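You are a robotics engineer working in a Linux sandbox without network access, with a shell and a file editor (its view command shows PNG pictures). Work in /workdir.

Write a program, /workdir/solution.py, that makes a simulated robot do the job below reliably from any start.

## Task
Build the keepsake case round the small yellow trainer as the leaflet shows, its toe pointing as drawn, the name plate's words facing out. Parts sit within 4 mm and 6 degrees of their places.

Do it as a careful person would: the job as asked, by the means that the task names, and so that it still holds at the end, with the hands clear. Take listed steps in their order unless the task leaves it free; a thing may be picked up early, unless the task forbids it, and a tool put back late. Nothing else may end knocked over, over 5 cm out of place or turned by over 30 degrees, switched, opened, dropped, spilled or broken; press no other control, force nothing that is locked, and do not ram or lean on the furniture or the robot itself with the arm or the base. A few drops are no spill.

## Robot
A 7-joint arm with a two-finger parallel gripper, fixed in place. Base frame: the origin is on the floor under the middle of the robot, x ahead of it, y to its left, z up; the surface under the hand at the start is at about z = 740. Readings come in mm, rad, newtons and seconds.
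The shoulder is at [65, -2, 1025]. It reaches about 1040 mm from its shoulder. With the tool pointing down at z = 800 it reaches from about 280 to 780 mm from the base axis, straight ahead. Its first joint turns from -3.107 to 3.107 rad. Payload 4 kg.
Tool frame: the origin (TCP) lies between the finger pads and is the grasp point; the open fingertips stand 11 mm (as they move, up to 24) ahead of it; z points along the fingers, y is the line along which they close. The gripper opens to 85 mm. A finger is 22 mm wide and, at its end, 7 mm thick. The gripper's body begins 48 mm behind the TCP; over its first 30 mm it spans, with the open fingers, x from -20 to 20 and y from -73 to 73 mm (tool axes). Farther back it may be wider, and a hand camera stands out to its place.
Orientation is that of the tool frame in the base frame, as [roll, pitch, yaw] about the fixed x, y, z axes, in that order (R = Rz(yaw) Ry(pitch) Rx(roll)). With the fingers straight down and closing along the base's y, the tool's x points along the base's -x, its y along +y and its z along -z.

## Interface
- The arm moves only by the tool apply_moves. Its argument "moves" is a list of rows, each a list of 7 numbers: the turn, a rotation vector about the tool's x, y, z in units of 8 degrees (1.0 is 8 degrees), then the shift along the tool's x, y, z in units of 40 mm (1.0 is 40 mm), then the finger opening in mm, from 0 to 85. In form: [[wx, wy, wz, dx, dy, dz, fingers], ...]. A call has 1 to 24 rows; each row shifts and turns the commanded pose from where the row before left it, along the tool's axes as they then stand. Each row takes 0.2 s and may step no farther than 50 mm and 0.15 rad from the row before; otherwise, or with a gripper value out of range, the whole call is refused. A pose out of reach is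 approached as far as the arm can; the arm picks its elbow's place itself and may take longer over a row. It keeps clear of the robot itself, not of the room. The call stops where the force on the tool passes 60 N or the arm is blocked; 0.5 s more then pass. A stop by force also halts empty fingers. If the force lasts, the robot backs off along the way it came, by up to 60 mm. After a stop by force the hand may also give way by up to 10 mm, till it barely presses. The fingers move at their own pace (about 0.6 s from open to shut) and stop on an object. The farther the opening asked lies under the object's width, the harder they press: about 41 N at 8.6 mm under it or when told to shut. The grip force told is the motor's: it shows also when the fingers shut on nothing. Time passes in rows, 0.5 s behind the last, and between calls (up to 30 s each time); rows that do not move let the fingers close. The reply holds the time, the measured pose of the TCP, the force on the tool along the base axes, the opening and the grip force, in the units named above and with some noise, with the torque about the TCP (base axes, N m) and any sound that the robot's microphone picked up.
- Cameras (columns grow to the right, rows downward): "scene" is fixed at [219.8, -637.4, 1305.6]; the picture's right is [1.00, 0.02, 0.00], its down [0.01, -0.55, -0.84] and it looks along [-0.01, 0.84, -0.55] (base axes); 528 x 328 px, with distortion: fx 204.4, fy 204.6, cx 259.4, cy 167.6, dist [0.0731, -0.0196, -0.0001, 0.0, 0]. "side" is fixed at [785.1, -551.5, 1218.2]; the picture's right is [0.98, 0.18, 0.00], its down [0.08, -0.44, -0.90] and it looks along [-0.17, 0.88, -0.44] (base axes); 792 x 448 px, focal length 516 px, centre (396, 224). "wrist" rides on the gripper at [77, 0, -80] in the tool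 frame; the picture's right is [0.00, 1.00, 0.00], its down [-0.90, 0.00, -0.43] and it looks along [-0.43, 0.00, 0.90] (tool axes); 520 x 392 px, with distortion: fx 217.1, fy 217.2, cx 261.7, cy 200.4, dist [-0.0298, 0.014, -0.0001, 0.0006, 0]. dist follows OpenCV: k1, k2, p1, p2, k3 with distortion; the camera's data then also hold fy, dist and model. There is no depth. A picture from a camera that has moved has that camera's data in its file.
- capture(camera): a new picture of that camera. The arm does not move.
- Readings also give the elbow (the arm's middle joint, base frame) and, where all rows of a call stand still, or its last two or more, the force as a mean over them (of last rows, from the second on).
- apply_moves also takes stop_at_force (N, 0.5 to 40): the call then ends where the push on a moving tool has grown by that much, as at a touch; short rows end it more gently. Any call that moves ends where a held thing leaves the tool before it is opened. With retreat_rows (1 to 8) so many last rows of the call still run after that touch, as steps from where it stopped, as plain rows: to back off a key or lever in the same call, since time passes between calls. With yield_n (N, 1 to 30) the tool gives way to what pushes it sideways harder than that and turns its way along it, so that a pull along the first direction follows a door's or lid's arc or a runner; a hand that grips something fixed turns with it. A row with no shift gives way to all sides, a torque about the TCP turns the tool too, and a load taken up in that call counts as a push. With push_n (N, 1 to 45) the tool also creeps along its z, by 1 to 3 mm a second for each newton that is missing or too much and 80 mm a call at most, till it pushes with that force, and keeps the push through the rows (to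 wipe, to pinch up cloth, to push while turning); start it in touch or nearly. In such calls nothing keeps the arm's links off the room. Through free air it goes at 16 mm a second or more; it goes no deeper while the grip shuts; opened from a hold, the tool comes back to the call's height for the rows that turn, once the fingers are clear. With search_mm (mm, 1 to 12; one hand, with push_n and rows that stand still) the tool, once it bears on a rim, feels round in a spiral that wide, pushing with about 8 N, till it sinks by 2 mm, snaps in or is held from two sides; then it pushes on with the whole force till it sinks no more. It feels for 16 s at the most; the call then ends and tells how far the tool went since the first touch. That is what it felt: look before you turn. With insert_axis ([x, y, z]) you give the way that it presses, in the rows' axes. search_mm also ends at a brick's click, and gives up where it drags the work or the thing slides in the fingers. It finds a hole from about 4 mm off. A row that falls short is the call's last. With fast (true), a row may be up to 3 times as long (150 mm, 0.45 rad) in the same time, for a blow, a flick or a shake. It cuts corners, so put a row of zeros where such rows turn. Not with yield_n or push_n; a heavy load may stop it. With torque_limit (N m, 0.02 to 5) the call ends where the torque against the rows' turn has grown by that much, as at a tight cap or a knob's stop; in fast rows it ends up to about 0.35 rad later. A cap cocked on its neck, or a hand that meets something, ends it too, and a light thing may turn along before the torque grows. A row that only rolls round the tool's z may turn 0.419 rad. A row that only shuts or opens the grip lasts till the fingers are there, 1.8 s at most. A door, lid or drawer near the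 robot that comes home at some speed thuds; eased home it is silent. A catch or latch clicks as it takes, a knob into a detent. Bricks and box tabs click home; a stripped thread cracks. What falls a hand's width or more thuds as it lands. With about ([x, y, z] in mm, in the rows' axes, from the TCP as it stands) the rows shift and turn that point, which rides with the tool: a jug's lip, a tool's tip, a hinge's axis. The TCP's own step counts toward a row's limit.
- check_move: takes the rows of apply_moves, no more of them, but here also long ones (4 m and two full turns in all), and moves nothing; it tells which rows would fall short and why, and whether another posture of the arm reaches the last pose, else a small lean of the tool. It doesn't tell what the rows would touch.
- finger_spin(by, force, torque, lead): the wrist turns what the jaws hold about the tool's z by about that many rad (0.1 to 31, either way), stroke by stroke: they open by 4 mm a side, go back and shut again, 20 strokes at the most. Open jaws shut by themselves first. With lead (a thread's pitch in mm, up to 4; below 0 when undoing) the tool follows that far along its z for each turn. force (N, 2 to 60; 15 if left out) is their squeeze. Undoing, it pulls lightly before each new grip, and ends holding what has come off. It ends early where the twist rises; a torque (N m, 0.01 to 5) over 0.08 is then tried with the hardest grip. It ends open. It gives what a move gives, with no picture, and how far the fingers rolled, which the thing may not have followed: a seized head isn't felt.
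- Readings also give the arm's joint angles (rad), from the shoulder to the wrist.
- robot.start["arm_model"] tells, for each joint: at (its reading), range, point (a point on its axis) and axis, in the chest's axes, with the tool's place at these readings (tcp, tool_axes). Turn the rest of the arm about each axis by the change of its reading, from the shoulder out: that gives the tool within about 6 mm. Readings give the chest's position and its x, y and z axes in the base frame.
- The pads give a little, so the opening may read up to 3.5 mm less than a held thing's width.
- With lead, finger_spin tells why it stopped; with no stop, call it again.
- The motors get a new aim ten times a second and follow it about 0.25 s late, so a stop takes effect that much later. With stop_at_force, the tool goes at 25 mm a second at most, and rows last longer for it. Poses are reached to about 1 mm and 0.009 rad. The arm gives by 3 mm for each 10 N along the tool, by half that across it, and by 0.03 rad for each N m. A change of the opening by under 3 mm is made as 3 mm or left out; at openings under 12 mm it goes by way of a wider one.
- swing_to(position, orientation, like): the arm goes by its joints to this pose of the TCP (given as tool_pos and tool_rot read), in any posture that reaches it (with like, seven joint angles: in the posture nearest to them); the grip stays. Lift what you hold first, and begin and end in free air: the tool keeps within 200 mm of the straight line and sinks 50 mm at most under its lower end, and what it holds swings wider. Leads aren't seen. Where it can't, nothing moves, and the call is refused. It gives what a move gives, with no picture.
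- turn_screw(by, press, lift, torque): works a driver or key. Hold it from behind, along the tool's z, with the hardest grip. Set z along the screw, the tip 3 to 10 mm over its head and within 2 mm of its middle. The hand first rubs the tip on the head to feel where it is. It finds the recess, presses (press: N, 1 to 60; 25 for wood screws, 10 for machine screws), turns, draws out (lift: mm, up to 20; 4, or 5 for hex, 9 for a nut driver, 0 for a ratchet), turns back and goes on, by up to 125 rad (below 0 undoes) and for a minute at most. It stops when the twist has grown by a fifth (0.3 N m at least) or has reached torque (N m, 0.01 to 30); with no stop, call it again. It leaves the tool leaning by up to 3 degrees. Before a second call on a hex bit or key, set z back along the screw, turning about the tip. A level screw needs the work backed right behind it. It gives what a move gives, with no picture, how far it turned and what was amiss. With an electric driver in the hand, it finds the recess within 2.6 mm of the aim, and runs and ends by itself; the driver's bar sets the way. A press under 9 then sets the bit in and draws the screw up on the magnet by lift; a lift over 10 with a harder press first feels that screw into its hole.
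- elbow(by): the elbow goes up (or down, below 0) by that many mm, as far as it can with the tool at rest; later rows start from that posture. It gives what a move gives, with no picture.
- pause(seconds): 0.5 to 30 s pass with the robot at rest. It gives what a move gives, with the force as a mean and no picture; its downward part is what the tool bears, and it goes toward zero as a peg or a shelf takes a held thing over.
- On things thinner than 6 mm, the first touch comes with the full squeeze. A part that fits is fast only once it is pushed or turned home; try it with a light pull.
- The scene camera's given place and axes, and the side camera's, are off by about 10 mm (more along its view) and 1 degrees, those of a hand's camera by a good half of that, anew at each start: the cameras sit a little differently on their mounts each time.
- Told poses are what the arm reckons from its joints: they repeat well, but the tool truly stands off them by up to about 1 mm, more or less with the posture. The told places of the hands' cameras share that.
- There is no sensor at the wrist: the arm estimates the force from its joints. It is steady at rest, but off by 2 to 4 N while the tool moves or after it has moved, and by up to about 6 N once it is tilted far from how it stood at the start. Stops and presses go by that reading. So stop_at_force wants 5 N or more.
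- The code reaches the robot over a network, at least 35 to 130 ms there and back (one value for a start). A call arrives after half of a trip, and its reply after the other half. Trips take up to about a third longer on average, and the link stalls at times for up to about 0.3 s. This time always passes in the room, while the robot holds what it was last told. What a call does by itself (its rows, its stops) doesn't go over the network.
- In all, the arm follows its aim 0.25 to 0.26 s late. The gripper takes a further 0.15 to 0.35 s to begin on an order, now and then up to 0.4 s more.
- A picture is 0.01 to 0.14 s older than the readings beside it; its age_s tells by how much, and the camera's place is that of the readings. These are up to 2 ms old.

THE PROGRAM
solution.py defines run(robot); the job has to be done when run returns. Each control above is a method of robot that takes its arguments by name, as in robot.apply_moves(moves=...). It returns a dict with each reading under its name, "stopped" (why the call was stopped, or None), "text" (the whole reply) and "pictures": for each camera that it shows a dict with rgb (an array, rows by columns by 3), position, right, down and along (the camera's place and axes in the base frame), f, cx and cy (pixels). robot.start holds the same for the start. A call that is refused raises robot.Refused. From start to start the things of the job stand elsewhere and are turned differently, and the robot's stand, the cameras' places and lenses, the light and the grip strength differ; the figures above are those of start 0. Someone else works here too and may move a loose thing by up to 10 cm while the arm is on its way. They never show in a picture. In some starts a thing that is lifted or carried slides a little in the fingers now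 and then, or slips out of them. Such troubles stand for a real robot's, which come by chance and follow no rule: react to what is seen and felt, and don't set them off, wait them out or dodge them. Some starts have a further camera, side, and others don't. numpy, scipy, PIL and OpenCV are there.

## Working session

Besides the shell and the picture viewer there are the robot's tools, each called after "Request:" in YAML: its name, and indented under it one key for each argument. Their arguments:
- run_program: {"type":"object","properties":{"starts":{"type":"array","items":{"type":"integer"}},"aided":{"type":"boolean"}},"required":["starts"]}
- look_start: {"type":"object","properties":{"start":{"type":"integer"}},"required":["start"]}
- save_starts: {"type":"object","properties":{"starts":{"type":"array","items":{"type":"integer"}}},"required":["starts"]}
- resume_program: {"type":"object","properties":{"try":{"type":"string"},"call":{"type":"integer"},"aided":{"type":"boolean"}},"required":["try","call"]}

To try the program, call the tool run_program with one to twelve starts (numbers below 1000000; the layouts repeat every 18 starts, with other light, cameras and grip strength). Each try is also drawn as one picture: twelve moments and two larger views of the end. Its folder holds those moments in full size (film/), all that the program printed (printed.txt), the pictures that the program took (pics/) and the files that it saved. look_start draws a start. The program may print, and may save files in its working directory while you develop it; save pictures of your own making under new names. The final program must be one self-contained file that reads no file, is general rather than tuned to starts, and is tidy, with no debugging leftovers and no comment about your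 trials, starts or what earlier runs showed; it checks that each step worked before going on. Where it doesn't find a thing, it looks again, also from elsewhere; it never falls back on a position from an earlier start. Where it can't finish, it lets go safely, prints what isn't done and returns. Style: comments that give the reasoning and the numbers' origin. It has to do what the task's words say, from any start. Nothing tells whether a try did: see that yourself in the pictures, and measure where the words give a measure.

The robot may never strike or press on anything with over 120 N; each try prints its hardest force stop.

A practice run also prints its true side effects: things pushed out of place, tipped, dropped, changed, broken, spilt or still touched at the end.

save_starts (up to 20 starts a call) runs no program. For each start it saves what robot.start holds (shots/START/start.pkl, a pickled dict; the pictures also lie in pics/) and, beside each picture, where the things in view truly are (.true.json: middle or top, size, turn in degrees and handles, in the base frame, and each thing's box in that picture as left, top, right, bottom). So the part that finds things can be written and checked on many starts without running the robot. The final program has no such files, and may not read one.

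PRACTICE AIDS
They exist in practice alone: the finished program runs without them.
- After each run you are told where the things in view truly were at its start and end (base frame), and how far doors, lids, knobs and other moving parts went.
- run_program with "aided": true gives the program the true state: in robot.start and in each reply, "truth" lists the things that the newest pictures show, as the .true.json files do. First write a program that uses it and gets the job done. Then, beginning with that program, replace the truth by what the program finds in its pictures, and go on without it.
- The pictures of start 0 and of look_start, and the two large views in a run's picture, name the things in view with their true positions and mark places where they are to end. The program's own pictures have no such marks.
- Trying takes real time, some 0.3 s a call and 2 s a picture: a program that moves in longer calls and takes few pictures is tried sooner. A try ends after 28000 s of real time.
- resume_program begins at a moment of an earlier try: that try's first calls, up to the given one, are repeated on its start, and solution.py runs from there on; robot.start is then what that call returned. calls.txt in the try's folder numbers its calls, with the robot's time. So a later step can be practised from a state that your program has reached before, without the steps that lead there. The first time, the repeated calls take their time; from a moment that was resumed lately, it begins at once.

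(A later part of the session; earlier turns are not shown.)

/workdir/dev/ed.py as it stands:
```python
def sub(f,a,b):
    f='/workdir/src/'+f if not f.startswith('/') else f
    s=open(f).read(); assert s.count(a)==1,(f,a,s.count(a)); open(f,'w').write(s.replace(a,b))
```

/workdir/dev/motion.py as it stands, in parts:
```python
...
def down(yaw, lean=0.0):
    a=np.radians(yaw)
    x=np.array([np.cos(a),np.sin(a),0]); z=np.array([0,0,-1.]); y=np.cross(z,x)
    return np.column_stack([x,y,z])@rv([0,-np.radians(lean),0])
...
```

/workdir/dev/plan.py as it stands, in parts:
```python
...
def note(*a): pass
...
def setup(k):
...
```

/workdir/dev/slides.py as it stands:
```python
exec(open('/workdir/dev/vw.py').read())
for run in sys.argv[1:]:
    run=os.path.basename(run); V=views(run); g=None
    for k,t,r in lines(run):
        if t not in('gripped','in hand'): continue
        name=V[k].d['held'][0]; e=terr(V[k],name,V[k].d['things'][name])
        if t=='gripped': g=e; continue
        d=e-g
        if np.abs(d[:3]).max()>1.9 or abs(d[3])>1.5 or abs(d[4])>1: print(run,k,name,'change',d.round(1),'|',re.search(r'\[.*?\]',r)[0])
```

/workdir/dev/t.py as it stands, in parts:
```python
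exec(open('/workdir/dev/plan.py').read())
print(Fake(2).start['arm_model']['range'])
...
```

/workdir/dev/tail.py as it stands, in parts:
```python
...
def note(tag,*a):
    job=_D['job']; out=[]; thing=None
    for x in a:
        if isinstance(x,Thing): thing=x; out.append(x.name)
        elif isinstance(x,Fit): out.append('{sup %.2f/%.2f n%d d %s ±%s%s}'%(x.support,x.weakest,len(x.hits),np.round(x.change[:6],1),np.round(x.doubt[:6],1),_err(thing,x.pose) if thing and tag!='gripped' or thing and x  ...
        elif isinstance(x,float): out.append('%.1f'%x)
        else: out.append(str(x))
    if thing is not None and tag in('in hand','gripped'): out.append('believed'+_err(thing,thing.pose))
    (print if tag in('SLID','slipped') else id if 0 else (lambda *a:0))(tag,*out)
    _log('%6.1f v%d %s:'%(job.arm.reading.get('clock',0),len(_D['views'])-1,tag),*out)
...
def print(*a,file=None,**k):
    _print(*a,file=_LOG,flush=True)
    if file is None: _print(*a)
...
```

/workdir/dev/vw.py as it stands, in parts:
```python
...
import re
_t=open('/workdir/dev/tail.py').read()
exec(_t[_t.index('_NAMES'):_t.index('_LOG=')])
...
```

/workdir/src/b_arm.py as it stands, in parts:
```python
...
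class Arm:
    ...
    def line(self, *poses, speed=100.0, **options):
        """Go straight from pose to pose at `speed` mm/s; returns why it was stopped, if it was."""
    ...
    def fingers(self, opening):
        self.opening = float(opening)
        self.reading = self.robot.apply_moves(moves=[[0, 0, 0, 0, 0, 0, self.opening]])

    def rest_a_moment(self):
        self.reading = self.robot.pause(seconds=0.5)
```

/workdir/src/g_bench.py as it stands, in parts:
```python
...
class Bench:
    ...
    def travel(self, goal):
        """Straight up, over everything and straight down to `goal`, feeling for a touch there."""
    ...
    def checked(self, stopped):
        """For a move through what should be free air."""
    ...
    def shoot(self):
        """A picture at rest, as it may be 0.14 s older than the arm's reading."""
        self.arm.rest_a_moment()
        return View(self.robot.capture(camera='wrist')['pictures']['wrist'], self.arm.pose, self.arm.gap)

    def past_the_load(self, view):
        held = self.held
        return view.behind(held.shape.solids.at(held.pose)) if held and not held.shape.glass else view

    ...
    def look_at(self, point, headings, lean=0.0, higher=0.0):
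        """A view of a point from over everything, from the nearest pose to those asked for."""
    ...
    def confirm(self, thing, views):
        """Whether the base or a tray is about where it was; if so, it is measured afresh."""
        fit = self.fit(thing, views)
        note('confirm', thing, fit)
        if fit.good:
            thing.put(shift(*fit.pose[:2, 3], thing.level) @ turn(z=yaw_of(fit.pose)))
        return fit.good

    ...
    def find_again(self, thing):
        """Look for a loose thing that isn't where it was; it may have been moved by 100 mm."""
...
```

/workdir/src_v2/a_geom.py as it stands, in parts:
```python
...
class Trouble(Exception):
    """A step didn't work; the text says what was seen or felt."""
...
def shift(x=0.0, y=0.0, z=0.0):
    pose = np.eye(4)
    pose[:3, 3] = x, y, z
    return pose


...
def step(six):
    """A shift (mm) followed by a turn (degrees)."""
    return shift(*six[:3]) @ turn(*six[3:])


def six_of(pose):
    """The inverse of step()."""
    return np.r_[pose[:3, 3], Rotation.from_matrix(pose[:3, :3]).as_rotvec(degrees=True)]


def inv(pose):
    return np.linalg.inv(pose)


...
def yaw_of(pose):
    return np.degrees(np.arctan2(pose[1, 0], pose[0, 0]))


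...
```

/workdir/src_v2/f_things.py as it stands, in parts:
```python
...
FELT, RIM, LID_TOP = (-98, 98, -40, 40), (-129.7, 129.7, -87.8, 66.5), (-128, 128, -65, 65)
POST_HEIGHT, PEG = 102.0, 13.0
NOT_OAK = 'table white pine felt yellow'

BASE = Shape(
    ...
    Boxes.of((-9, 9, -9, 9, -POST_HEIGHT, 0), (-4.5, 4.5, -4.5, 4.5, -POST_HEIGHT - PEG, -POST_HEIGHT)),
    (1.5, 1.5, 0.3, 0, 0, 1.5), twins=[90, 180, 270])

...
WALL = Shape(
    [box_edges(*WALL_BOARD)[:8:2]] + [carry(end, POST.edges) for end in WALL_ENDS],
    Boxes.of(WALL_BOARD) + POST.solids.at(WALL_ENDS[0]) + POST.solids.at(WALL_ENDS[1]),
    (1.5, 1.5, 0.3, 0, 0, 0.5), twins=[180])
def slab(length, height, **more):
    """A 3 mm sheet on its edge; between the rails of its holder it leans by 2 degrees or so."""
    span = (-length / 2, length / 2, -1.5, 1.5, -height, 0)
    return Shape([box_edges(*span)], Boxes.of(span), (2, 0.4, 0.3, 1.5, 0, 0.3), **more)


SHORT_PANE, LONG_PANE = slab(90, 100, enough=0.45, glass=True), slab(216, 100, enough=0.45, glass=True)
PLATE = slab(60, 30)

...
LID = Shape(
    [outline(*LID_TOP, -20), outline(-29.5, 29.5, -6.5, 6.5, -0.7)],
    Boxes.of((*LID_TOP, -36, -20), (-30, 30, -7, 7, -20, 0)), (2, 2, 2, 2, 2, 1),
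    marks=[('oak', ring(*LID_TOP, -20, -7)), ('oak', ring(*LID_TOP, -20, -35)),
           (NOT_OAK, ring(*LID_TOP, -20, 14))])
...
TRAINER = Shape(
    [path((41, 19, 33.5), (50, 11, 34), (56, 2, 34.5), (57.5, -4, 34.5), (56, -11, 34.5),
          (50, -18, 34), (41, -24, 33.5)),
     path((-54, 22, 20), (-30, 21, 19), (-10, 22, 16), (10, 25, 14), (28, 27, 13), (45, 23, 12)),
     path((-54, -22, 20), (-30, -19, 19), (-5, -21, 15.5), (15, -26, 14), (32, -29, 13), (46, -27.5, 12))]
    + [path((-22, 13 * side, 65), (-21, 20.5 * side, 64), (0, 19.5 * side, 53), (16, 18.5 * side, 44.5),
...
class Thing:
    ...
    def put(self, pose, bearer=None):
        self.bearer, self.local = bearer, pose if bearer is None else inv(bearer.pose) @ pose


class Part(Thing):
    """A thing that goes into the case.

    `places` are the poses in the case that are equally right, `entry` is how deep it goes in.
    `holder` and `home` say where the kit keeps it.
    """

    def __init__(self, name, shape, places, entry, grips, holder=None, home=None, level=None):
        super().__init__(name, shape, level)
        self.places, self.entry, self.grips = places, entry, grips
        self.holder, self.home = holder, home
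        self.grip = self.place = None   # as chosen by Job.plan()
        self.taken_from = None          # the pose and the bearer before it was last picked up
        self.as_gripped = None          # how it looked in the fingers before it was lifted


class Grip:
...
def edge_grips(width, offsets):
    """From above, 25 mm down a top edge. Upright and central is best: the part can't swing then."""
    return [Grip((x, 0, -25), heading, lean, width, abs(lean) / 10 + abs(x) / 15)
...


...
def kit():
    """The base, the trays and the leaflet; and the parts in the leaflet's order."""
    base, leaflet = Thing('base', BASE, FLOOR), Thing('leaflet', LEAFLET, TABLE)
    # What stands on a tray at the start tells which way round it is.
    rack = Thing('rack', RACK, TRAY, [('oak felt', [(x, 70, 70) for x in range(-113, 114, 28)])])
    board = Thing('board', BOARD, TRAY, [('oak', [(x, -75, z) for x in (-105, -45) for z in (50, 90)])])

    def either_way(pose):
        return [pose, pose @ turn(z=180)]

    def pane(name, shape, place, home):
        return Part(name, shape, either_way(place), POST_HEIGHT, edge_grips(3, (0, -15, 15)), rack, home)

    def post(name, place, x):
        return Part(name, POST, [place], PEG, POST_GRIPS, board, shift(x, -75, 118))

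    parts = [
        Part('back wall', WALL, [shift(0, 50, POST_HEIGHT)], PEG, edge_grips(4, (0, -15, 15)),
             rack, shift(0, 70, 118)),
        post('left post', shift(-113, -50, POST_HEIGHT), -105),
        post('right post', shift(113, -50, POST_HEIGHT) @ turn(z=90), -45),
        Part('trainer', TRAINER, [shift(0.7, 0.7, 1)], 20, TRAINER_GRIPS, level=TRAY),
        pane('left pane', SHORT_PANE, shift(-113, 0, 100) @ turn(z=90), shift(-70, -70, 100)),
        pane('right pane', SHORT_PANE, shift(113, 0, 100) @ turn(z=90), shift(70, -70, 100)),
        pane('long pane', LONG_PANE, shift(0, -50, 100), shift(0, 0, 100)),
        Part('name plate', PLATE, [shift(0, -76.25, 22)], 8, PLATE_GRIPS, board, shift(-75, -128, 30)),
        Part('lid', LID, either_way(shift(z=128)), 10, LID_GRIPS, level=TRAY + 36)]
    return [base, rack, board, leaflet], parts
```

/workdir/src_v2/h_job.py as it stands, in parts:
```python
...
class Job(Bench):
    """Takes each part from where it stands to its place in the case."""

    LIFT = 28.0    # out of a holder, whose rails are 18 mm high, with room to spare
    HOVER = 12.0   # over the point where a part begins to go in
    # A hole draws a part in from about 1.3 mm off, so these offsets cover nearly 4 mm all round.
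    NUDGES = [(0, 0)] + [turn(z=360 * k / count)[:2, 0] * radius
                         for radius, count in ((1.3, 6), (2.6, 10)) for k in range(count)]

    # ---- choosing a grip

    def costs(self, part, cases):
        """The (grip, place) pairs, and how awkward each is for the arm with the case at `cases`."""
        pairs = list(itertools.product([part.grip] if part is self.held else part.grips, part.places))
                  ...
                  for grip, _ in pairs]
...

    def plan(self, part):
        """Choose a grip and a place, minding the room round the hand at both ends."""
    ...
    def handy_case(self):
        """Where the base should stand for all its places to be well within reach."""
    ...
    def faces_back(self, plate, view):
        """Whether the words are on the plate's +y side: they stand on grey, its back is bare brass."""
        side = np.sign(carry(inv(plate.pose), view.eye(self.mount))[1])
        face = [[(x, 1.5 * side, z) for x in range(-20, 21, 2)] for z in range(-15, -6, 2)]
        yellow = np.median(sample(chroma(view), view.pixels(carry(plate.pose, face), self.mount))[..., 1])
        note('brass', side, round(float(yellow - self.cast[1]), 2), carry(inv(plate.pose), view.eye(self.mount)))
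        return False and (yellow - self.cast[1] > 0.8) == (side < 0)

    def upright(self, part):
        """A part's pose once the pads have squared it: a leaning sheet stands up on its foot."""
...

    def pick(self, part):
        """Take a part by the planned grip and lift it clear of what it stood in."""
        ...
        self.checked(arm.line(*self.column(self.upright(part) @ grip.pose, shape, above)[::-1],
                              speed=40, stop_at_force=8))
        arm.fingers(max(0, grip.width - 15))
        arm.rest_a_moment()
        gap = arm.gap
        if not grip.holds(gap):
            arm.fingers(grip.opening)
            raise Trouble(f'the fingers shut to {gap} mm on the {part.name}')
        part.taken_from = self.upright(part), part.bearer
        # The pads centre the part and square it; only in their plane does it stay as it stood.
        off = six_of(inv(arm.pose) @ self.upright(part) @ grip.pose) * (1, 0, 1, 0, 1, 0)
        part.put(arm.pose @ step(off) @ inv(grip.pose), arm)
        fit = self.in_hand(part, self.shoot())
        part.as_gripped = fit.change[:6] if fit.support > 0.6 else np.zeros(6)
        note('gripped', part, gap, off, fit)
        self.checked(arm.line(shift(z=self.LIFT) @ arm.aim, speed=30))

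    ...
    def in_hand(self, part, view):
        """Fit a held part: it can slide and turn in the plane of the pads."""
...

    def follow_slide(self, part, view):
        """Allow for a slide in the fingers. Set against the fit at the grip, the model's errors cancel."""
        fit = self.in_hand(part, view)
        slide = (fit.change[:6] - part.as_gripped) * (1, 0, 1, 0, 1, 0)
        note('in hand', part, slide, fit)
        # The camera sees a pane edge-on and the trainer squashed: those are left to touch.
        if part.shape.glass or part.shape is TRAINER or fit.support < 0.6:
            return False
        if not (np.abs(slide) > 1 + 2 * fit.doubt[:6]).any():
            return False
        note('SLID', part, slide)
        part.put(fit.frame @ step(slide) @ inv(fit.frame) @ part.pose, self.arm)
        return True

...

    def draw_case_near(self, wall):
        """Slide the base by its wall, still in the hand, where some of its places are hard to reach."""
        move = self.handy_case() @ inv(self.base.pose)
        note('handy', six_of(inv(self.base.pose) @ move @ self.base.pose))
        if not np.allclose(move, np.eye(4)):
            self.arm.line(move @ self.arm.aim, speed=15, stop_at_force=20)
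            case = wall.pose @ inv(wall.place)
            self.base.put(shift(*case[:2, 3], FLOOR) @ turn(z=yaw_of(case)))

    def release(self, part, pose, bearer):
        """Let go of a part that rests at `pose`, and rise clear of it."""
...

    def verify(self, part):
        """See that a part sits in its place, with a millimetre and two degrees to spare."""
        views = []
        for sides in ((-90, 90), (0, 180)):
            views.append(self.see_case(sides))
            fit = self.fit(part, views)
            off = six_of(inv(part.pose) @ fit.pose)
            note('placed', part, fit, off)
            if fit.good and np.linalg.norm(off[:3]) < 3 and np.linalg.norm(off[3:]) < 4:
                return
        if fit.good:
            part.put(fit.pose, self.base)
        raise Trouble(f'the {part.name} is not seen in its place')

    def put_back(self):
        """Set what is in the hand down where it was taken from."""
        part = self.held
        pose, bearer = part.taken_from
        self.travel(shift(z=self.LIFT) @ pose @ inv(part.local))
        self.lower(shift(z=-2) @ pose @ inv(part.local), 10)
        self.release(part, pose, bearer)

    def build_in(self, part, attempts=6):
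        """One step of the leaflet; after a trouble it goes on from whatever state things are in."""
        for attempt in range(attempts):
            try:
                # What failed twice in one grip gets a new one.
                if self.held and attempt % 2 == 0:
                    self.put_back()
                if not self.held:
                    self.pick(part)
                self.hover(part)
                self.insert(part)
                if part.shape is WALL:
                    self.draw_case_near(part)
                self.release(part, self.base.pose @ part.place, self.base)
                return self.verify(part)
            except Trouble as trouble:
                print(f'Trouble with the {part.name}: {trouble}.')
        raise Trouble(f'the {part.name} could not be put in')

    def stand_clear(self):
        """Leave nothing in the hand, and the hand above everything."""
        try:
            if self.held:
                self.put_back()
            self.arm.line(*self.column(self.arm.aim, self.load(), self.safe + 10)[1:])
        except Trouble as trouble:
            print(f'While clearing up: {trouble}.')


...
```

View /tmp/m.png

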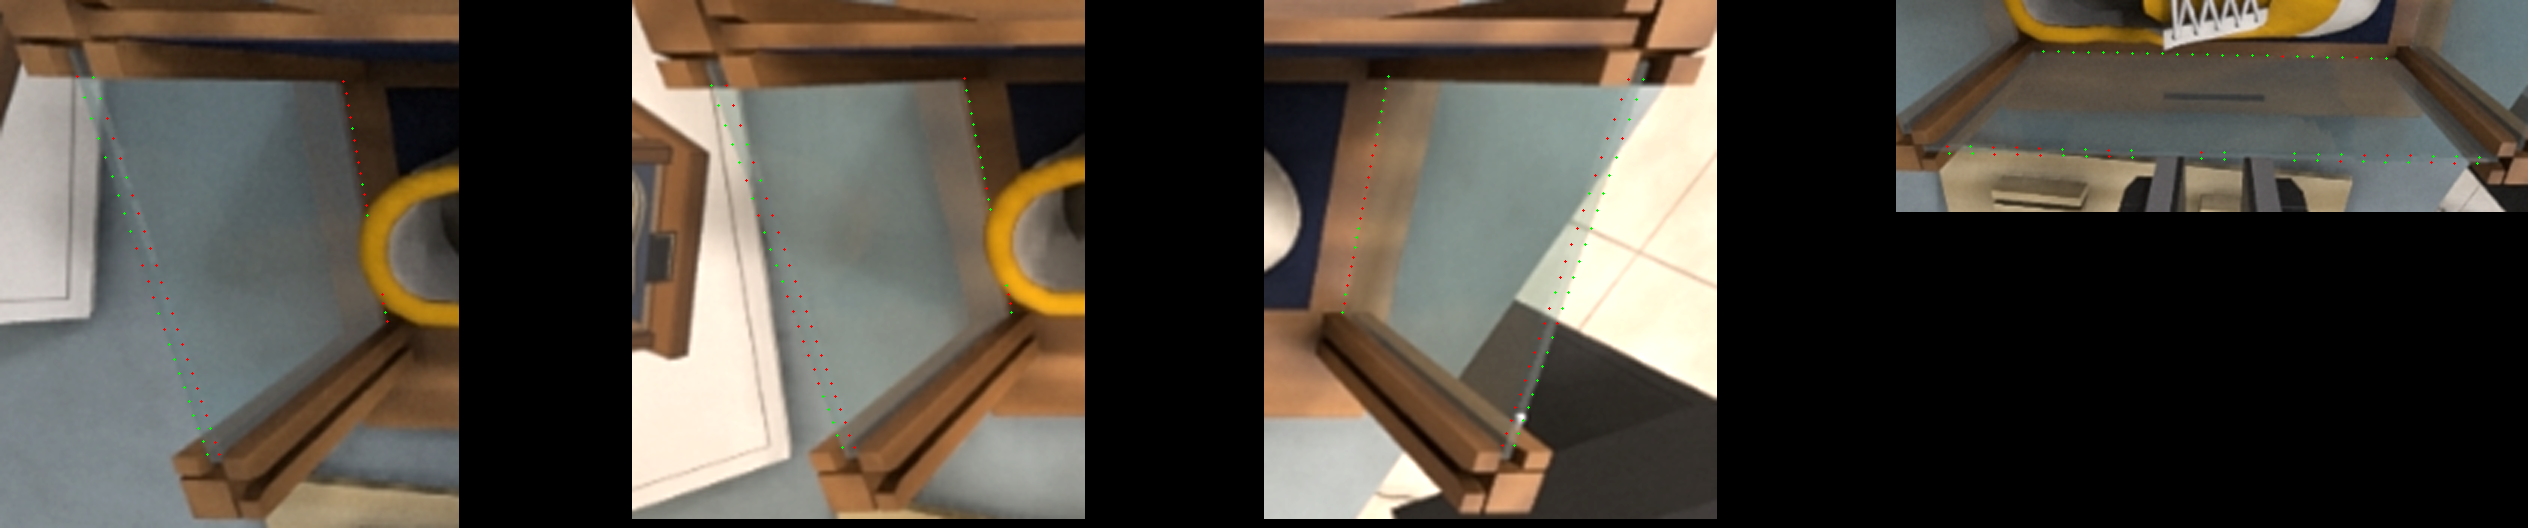

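```bash
cd /workdir && cat > /tmp/e2.py <<'EOF'
exec(open('/workdir/dev/ed.py').read())
f='h_job.py'
sub(f,'''    HOVER = 12.0   # over the point where a part begins to go in
''','''    HOVER = 18.0   # over the point where a part begins to go in; it may have slid down in the fingers
''')
sub(f,'''        return False and (yellow - self.cast[1] > 0.8) == (side < 0)''','''        return (yellow - self.cast[1] > 0.6) == (side < 0)''')
sub(f,'''        part.taken_from = self.upright(part), part.bearer
''','''        if part.bearer is not self.base:
            part.taken_from = self.upright(part), part.bearer
''')
s=open('/workdir/src/'+f).read()
a=s.index('    def follow_slide'); b=s.index('    def draw_case_near')
s=s[:a]+'''    def follow_slide(self, part):
        """Allow for a slide in the fingers. Set against the fit at the grip, the model's errors cancel."""
        fit = self.in_hand(part, self.shoot())
        slide = (fit.change[:6] - part.as_gripped) * (1, 0, 1, 0, 1, 0)
        note('in hand', part, slide, fit)
        if fit.support > 0.6 and (np.abs(slide) > 1 + 2 * fit.doubt[:6]).any():
            note('SLID', part, slide)
            part.put(fit.frame @ step(slide) @ inv(fit.frame) @ part.pose, self.arm)

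    def see_case(self, sides=(-90, 90)):
        """A view of the case from over its middle, in which it is measured or from which it is sought."""
        for _ in range(2):
            view = self.look_at(self.base.pose[:3, 3], yaw_of(self.base.pose) + np.array(sides))
            if self.confirm(self.base, [view]):
                return view
            self.find_again(self.base)
        raise Trouble('the case is not seen')

    def hover(self, part):
        """Bring a part over its place, and measure the case from there unless the lid hides it."""
        for _ in range(4):
            self.plan(part)
            self.travel(shift(z=part.entry + self.HOVER) @ self.base.pose @ part.place @ inv(part.local))
            view = self.shoot()
            note('hover', part)
            self.checked(None)
            if part.shape is LID or self.confirm(self.base, [self.past_the_load(view)]):
                return
            self.find_again(self.base)
        raise Trouble('the case is not seen from over its place')

    def lower(self, goal, speed):
        """Move a held part till it is there or meets something; the reading is up to 4 N off."""
        self.arm.line(goal, speed=speed, stop_at_force=9)
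        self.checked(None)

    def feel_down(self, part, place, entry, aside):
        """Lower a part from above, `aside` of a place, till it rests; returns how high it is then."""
        arm = self.arm
        goal = place @ shift(*aside) @ inv(part.local)

        def height():
            return part.pose[2, 3] - place[2, 3]

        clear = max(entry, height()) + 4 if height() < entry + 12 else entry + 12
        self.checked(arm.line(shift(z=goal[2, 3] + clear - arm.aim[2, 3]) @ arm.aim, speed=20))
        self.lower(shift(z=clear) @ goal, 15)
        arm.rest_a_moment()
        # The joints stop a little short of their aim, and stay so on the way down.
        goal = shift(*(arm.aim - arm.pose)[:2, 3] * 0.7) @ goal
        self.lower(shift(z=max(entry - 7, -3)) @ goal, 8)
        if entry > 7 and (not arm.reading['stopped'] or height() < entry / 2):
            # 3 mm beyond its place the arm presses with about 5 N.
            self.lower(shift(z=-3) @ goal, 20 if entry > 20 else 8)
        note('felt', part, np.array(aside), height(), arm.force)
        return height()

    def seat(self, part, place, entry):
        """Put a held part `entry` deep into a place; where it lands on the rim, try a little aside."""
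        home = min(entry / 2, 20)
        if self.feel_down(part, place, entry, (0, 0)) < home:
            return
        # It is on the rim, or it is home and has slid down in the fingers: a touch well beside the
        # opening, where there is only rim, tells by how much.
        slide = self.feel_down(part, place, entry, (0, -6)) - entry
        part.put(shift(z=-np.clip(slide, 0, self.HOVER)) @ part.pose, self.arm)
        if not any(self.feel_down(part, place, entry, nudge) < home for nudge in self.NUDGES):
            raise Trouble(f'the {part.name} does not go in')

'''+s[b:]
a=s.index('    def verify'); b=s.index('    def stand_clear')
s=s[:a]+'''    def verify(self, part):
        """See that a part sits in its place, with a millimetre and two degrees to spare."""
        views = [self.see_case()]
        # A pane barely shows there; but it was felt to go down its whole height between the posts.
        if part.shape.glass:
            return
        for last in (False, True):
            fit = self.fit(part, views)
            off = six_of(inv(part.pose) @ fit.pose)
            note('placed', part, fit, off)
            if fit.good and np.linalg.norm(off[:3]) < 3 and np.linalg.norm(off[3:]) < 4:
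                return
            if not last:
                views.append(self.see_case((0, 180)))
        if fit.good:
            part.put(fit.pose, self.base)
        raise Trouble(f'the {part.name} is not seen in its place')

    def put_back(self):
        """Set what is in the hand down where it stood at first."""
        part = self.held
        pose, bearer = part.taken_from
        self.travel(shift(z=part.sunk + self.HOVER) @ pose @ inv(part.local))
        self.seat(part, pose, part.sunk)
        self.release(part, pose, bearer)

    def build_in(self, part, attempts=6):
        """One step of the leaflet; after a trouble it goes on from whatever state things are in."""
        second_go = False
        for _ in range(attempts):
            try:
                # What has failed twice in one grip gets a new one.
                if self.held and second_go:
                    self.put_back()
                second_go = self.held is part
                if not second_go:
                    if part.shape is LID and part.taken_from:   # in the hand, it will hide the case
                        self.see_case()
                    self.pick(part)
                self.hover(part)
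                # The camera sees a held pane edge-on, and the trainer squashed.
                if second_go and not part.shape.glass and part.shape is not TRAINER:
                    self.follow_slide(part)
                self.seat(part, self.base.pose @ part.place, part.entry)
                if part.shape is WALL:
                    self.draw_case_near(part)
                self.release(part, self.base.pose @ part.place, self.base)
                return self.verify(part)
            except Trouble as trouble:
                print(f'Trouble with the {part.name}: {trouble}.')
        raise Trouble(f'the {part.name} could not be put in')

'''+s[b:]
open('/workdir/src/'+f,'w').write(s)
sub('g_bench.py','''        fit = self.fit(thing, views)
        note('confirm', thing, fit)
        if fit.good:''','''        if thing is self.base and self.parts[-1].bearer is thing:
            return True   # the lid hides it
        fit = self.fit(thing, views)
        note('confirm', thing, fit)
        if fit.good:''')
g='f_things.py'
sub(g,'''    (1.5, 1.5, 0.3, 0, 0, 1.5), twins=[90, 180, 270])''','''    (1.5, 1.5, 0.3, 0, 0, 1.5))''')
sub(g,'''PLATE = slab(60, 30)''','''PLATE = slab(60, 30, enough=0.65)''')
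sub(g,'''    `holder` and `home` say where the kit keeps it.
    """

    def __init__(self, name, shape, places, entry, grips, holder=None, home=None, level=None):
        super().__init__(name, shape, level)
        self.places, self.entry, self.grips = places, entry, grips
        self.holder, self.home = holder, home''','''    `holder` and `home` say where the kit keeps it, `sunk` how deep it stands in there.
    """

    def __init__(self, name, shape, places, entry, grips, holder=None, home=None, sunk=FREE, level=None):
        super().__init__(name, shape, level)
        self.places, self.entry, self.grips = places, entry, grips
        self.holder, self.home, self.sunk = holder, home, sunk''')
sub(g,'''POST_HEIGHT, PEG = 102.0, 13.0
''','''POST_HEIGHT, PEG = 102.0, 13.0
FREE = 36.0   # stands in for the depth of a place that has no rim: any touch within half of it is home
''')
sub(g,'''edge_grips(3, (0, -15, 15)), rack, home)''','''edge_grips(3, (0, -15, 15)), rack, home, 18)''')
sub(g,'''board, shift(x, -75, 118))''','''board, shift(x, -75, 118), 16)''')
sub(g,'''             rack, shift(0, 70, 118)),''','''             rack, shift(0, 70, 118), 16),''')
sub(g,'''[shift(0.7, 0.7, 1)], 20, TRAINER''','''[shift(0.7, 0.7, 1)], FREE, TRAINER''')
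sub(g,'''board, shift(-75, -128, 30)),''','''board, shift(-75, -128, 30), 9),''')
sub(g,'''either_way(shift(z=128)), 10, LID''','''either_way(shift(z=128)), 5, LID''')
sub('/workdir/dev/tail.py',"if thing is not None and tag in('in hand','gripped')","if thing is not None and tag in('in hand','gripped','hover')")
sub('/workdir/dev/slides.py',"('gripped','in hand')","('gripped','hover')")
EOF
python3 /tmp/e2.py && bash dev/mk.sh && cat > /tmp/t4.py <<'EOF'
exec(open('/workdir/dev/plan.py').read())
for k in range(18):
    j=setup(k); c0=j.base.pose; out=[]
    try:
        for p in j.parts:
            j.plan(p); cost=j.costs(p,j.base.pose)[1].min(); out.append('%.0f'%cost)
            p.put(j.base.pose@p.place,j.base)
            if p.shape is WALL:
                c=j.handy_case(); j.base.put(c); m=six_of(inv(c0)@c); out.append('[%d %d]'%(np.hypot(m[0],m[1]),m[5]))
    except Trouble as t: out.append(str(t))
    print(k,*out)
EOF
python3 /tmp/t4.py; grep -h "confirm: \(rack\|board\)" runs/014*/log.txt | sed -e 's/.*confirm: \([a-z]*\) {sup \([0-9.]*\)\/\([0-9.]*\) n\([0-9]*\).*/\2 \3 \4 \1/' | sort -n | head -8;  grep -h "located: name" runs/014*/log.txt | cut -c1-70
```

```text
1384 solution.py
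0 3 [17 0] 0 0 2 3 0 0 0 2
1 0 [0 0] 0 0 0 0 0 0 1 1
2 0 [42 7] 0 3 2 0 2 0 1 4
3 3 [24 20] 1 0 3 3 0 0 0 3
4 0 [41 20] 0 4 2 0 3 0 1 2
5 0 [0 0] 1 0 0 0 0 0 2 2
6 0 [0 0] 0 2 0 0 1 0 1 2
7 4 [0 24] 1 0 2 3 0 0 0 2
8 0 [41 0] 0 3 3 0 1 0 2 5
9 3 [0 0] 0 0 0 0 0 0 0 1
10 3 [0 0] 0 0 0 1 0 0 0 2
11 0 [0 0] 0 0 0 1 0 0 0 0
12 0 [0 0] 0 1 0 0 0 0 0 2
13 1 [0 0] 0 0 0 0 1 0 0 2
14 0 [0 0] 0 1 0 0 0 0 1 1
15 3 [0 0] 0 0 1 0 0 0 0 0
16 0 [0 0] 0 0 1 0 0 0 0 3
17 3 [0 0] 0 0 1 0 0 0 0 1
0.83 0.71 41 board
0.83 0.71 41 board
0.83 0.71 41 board
0.83 0.71 41 board
0.83 0.71 41 board
0.85 0.76 41 board
0.85 0.76 41 board
0.86 0.76 42 board
 510.3 v44 located: name plate {sup 0.99/0.99 n92 d [-0.   0.1  0.   0
 500.6 v45 located: name plate {sup 0.79/0.57 n92 d [-0.   0.2  0.   0
 675.5 v52 located: name plate {sup 0.40/0.40 n72 d [ 0.   0.   0.  -0
 699.5 v55 located: name plate {sup 0.38/0.38 n73 d [-0.1 -0.   0.  -0
 723.5 v58 located: name plate {sup 0.33/0.33 n73 d [-0.1 -0.  -0.  -0
 747.5 v61 located: name plate {sup 0.34/0.34 n73 d [ 0.  -0.   0.  -0
 771.3 v64 located: name plate {sup 0.45/0.45 n74 d [ 0.   0.1  0.  -0
 795.4 v67 located: name plate {sup 0.39/0.39 n74 d [-0.1 -0.   0.  -0
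 819.2 v70 located: name plate {sup 0.40/0.40 n75 d [ 0.   0.   0.  -0
 843.2 v73 located: name plate {sup 0.39/0.39 n72 d [-0.  -0.   0.  -0
 867.3 v76 located: name plate {sup 0.36/0.36 n72 d [-0.  -0.   0.  -0
 891.0 v79 located: name plate {sup 0.47/0.47 n76 d [-0.   0.   0.  -0
 915.1 v82 located: name plate {sup 0.40/0.40 n75 d [ 0.  -0.   0.  -0
 939.1 v85 located: name plate {sup 0.38/0.38 n71 d [-0.  -0.  -0.  -0
 734.0 v53 located: name plate {sup 0.74/0.57 n91 d [-0.   0.3  0.   0
 467.9 v44 located: name plate {sup 0.90/0.90 n91 d [-0.   0.3  0.   0
 732.8 v49 located: name plate {sup 0.57/0.46 n90 d [ 0.1 -0.   0.  -1
 753.9 v51 located: name plate {sup 0.66/0.52 n89 d [ 0.   0.  -0.1 -0
 774.8 v53 located: name plate {sup 0.66/0.57 n93 d [ 0.1  0.4  0.2 -1
 795.4 v55 located: name plate {sup 0.77/0.77 n94 d [ 0.   0.3  0.1 -0
 661.3 v62 located: name plate {sup 0.88/0.86 n88 d [-0.   0.3  0.   0
 466.0 v44 located: name plate {sup 0.98/0.98 n92 d [0.  0.3 0.  0.7 0
 495.2 v47 located: name plate {sup 0.89/0.83 n92 d [ 0.   0.2 -0.   0
 641.1 v51 located: name plate {sup 0.47/0.47 n91 d [ 0.1  0.  -0.1 -0
 667.2 v54 located: name plate {sup 0.59/0.59 n92 d [ 0.3  0.1  0.  -0
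 689.3 v56 located: name plate {sup 0.57/0.55 n90 d [-0.1 -0.   0.   0
 711.1 v58 located: name plate {sup 0.49/0.49 n92 d [-0.4  0.  -0.1 -0
 737.3 v61 located: name plate {sup 0.59/0.52 n91 d [ 0.9 -0.   0.  -0
 759.0 v63 located: name plate {sup 0.51/0.45 n91 d [-0.1  0.1 -0.1 -0
 785.1 v66 located: name plate {sup 0.56/0.52 n90 d [ 0.2 -0.  -0.1 -0
```

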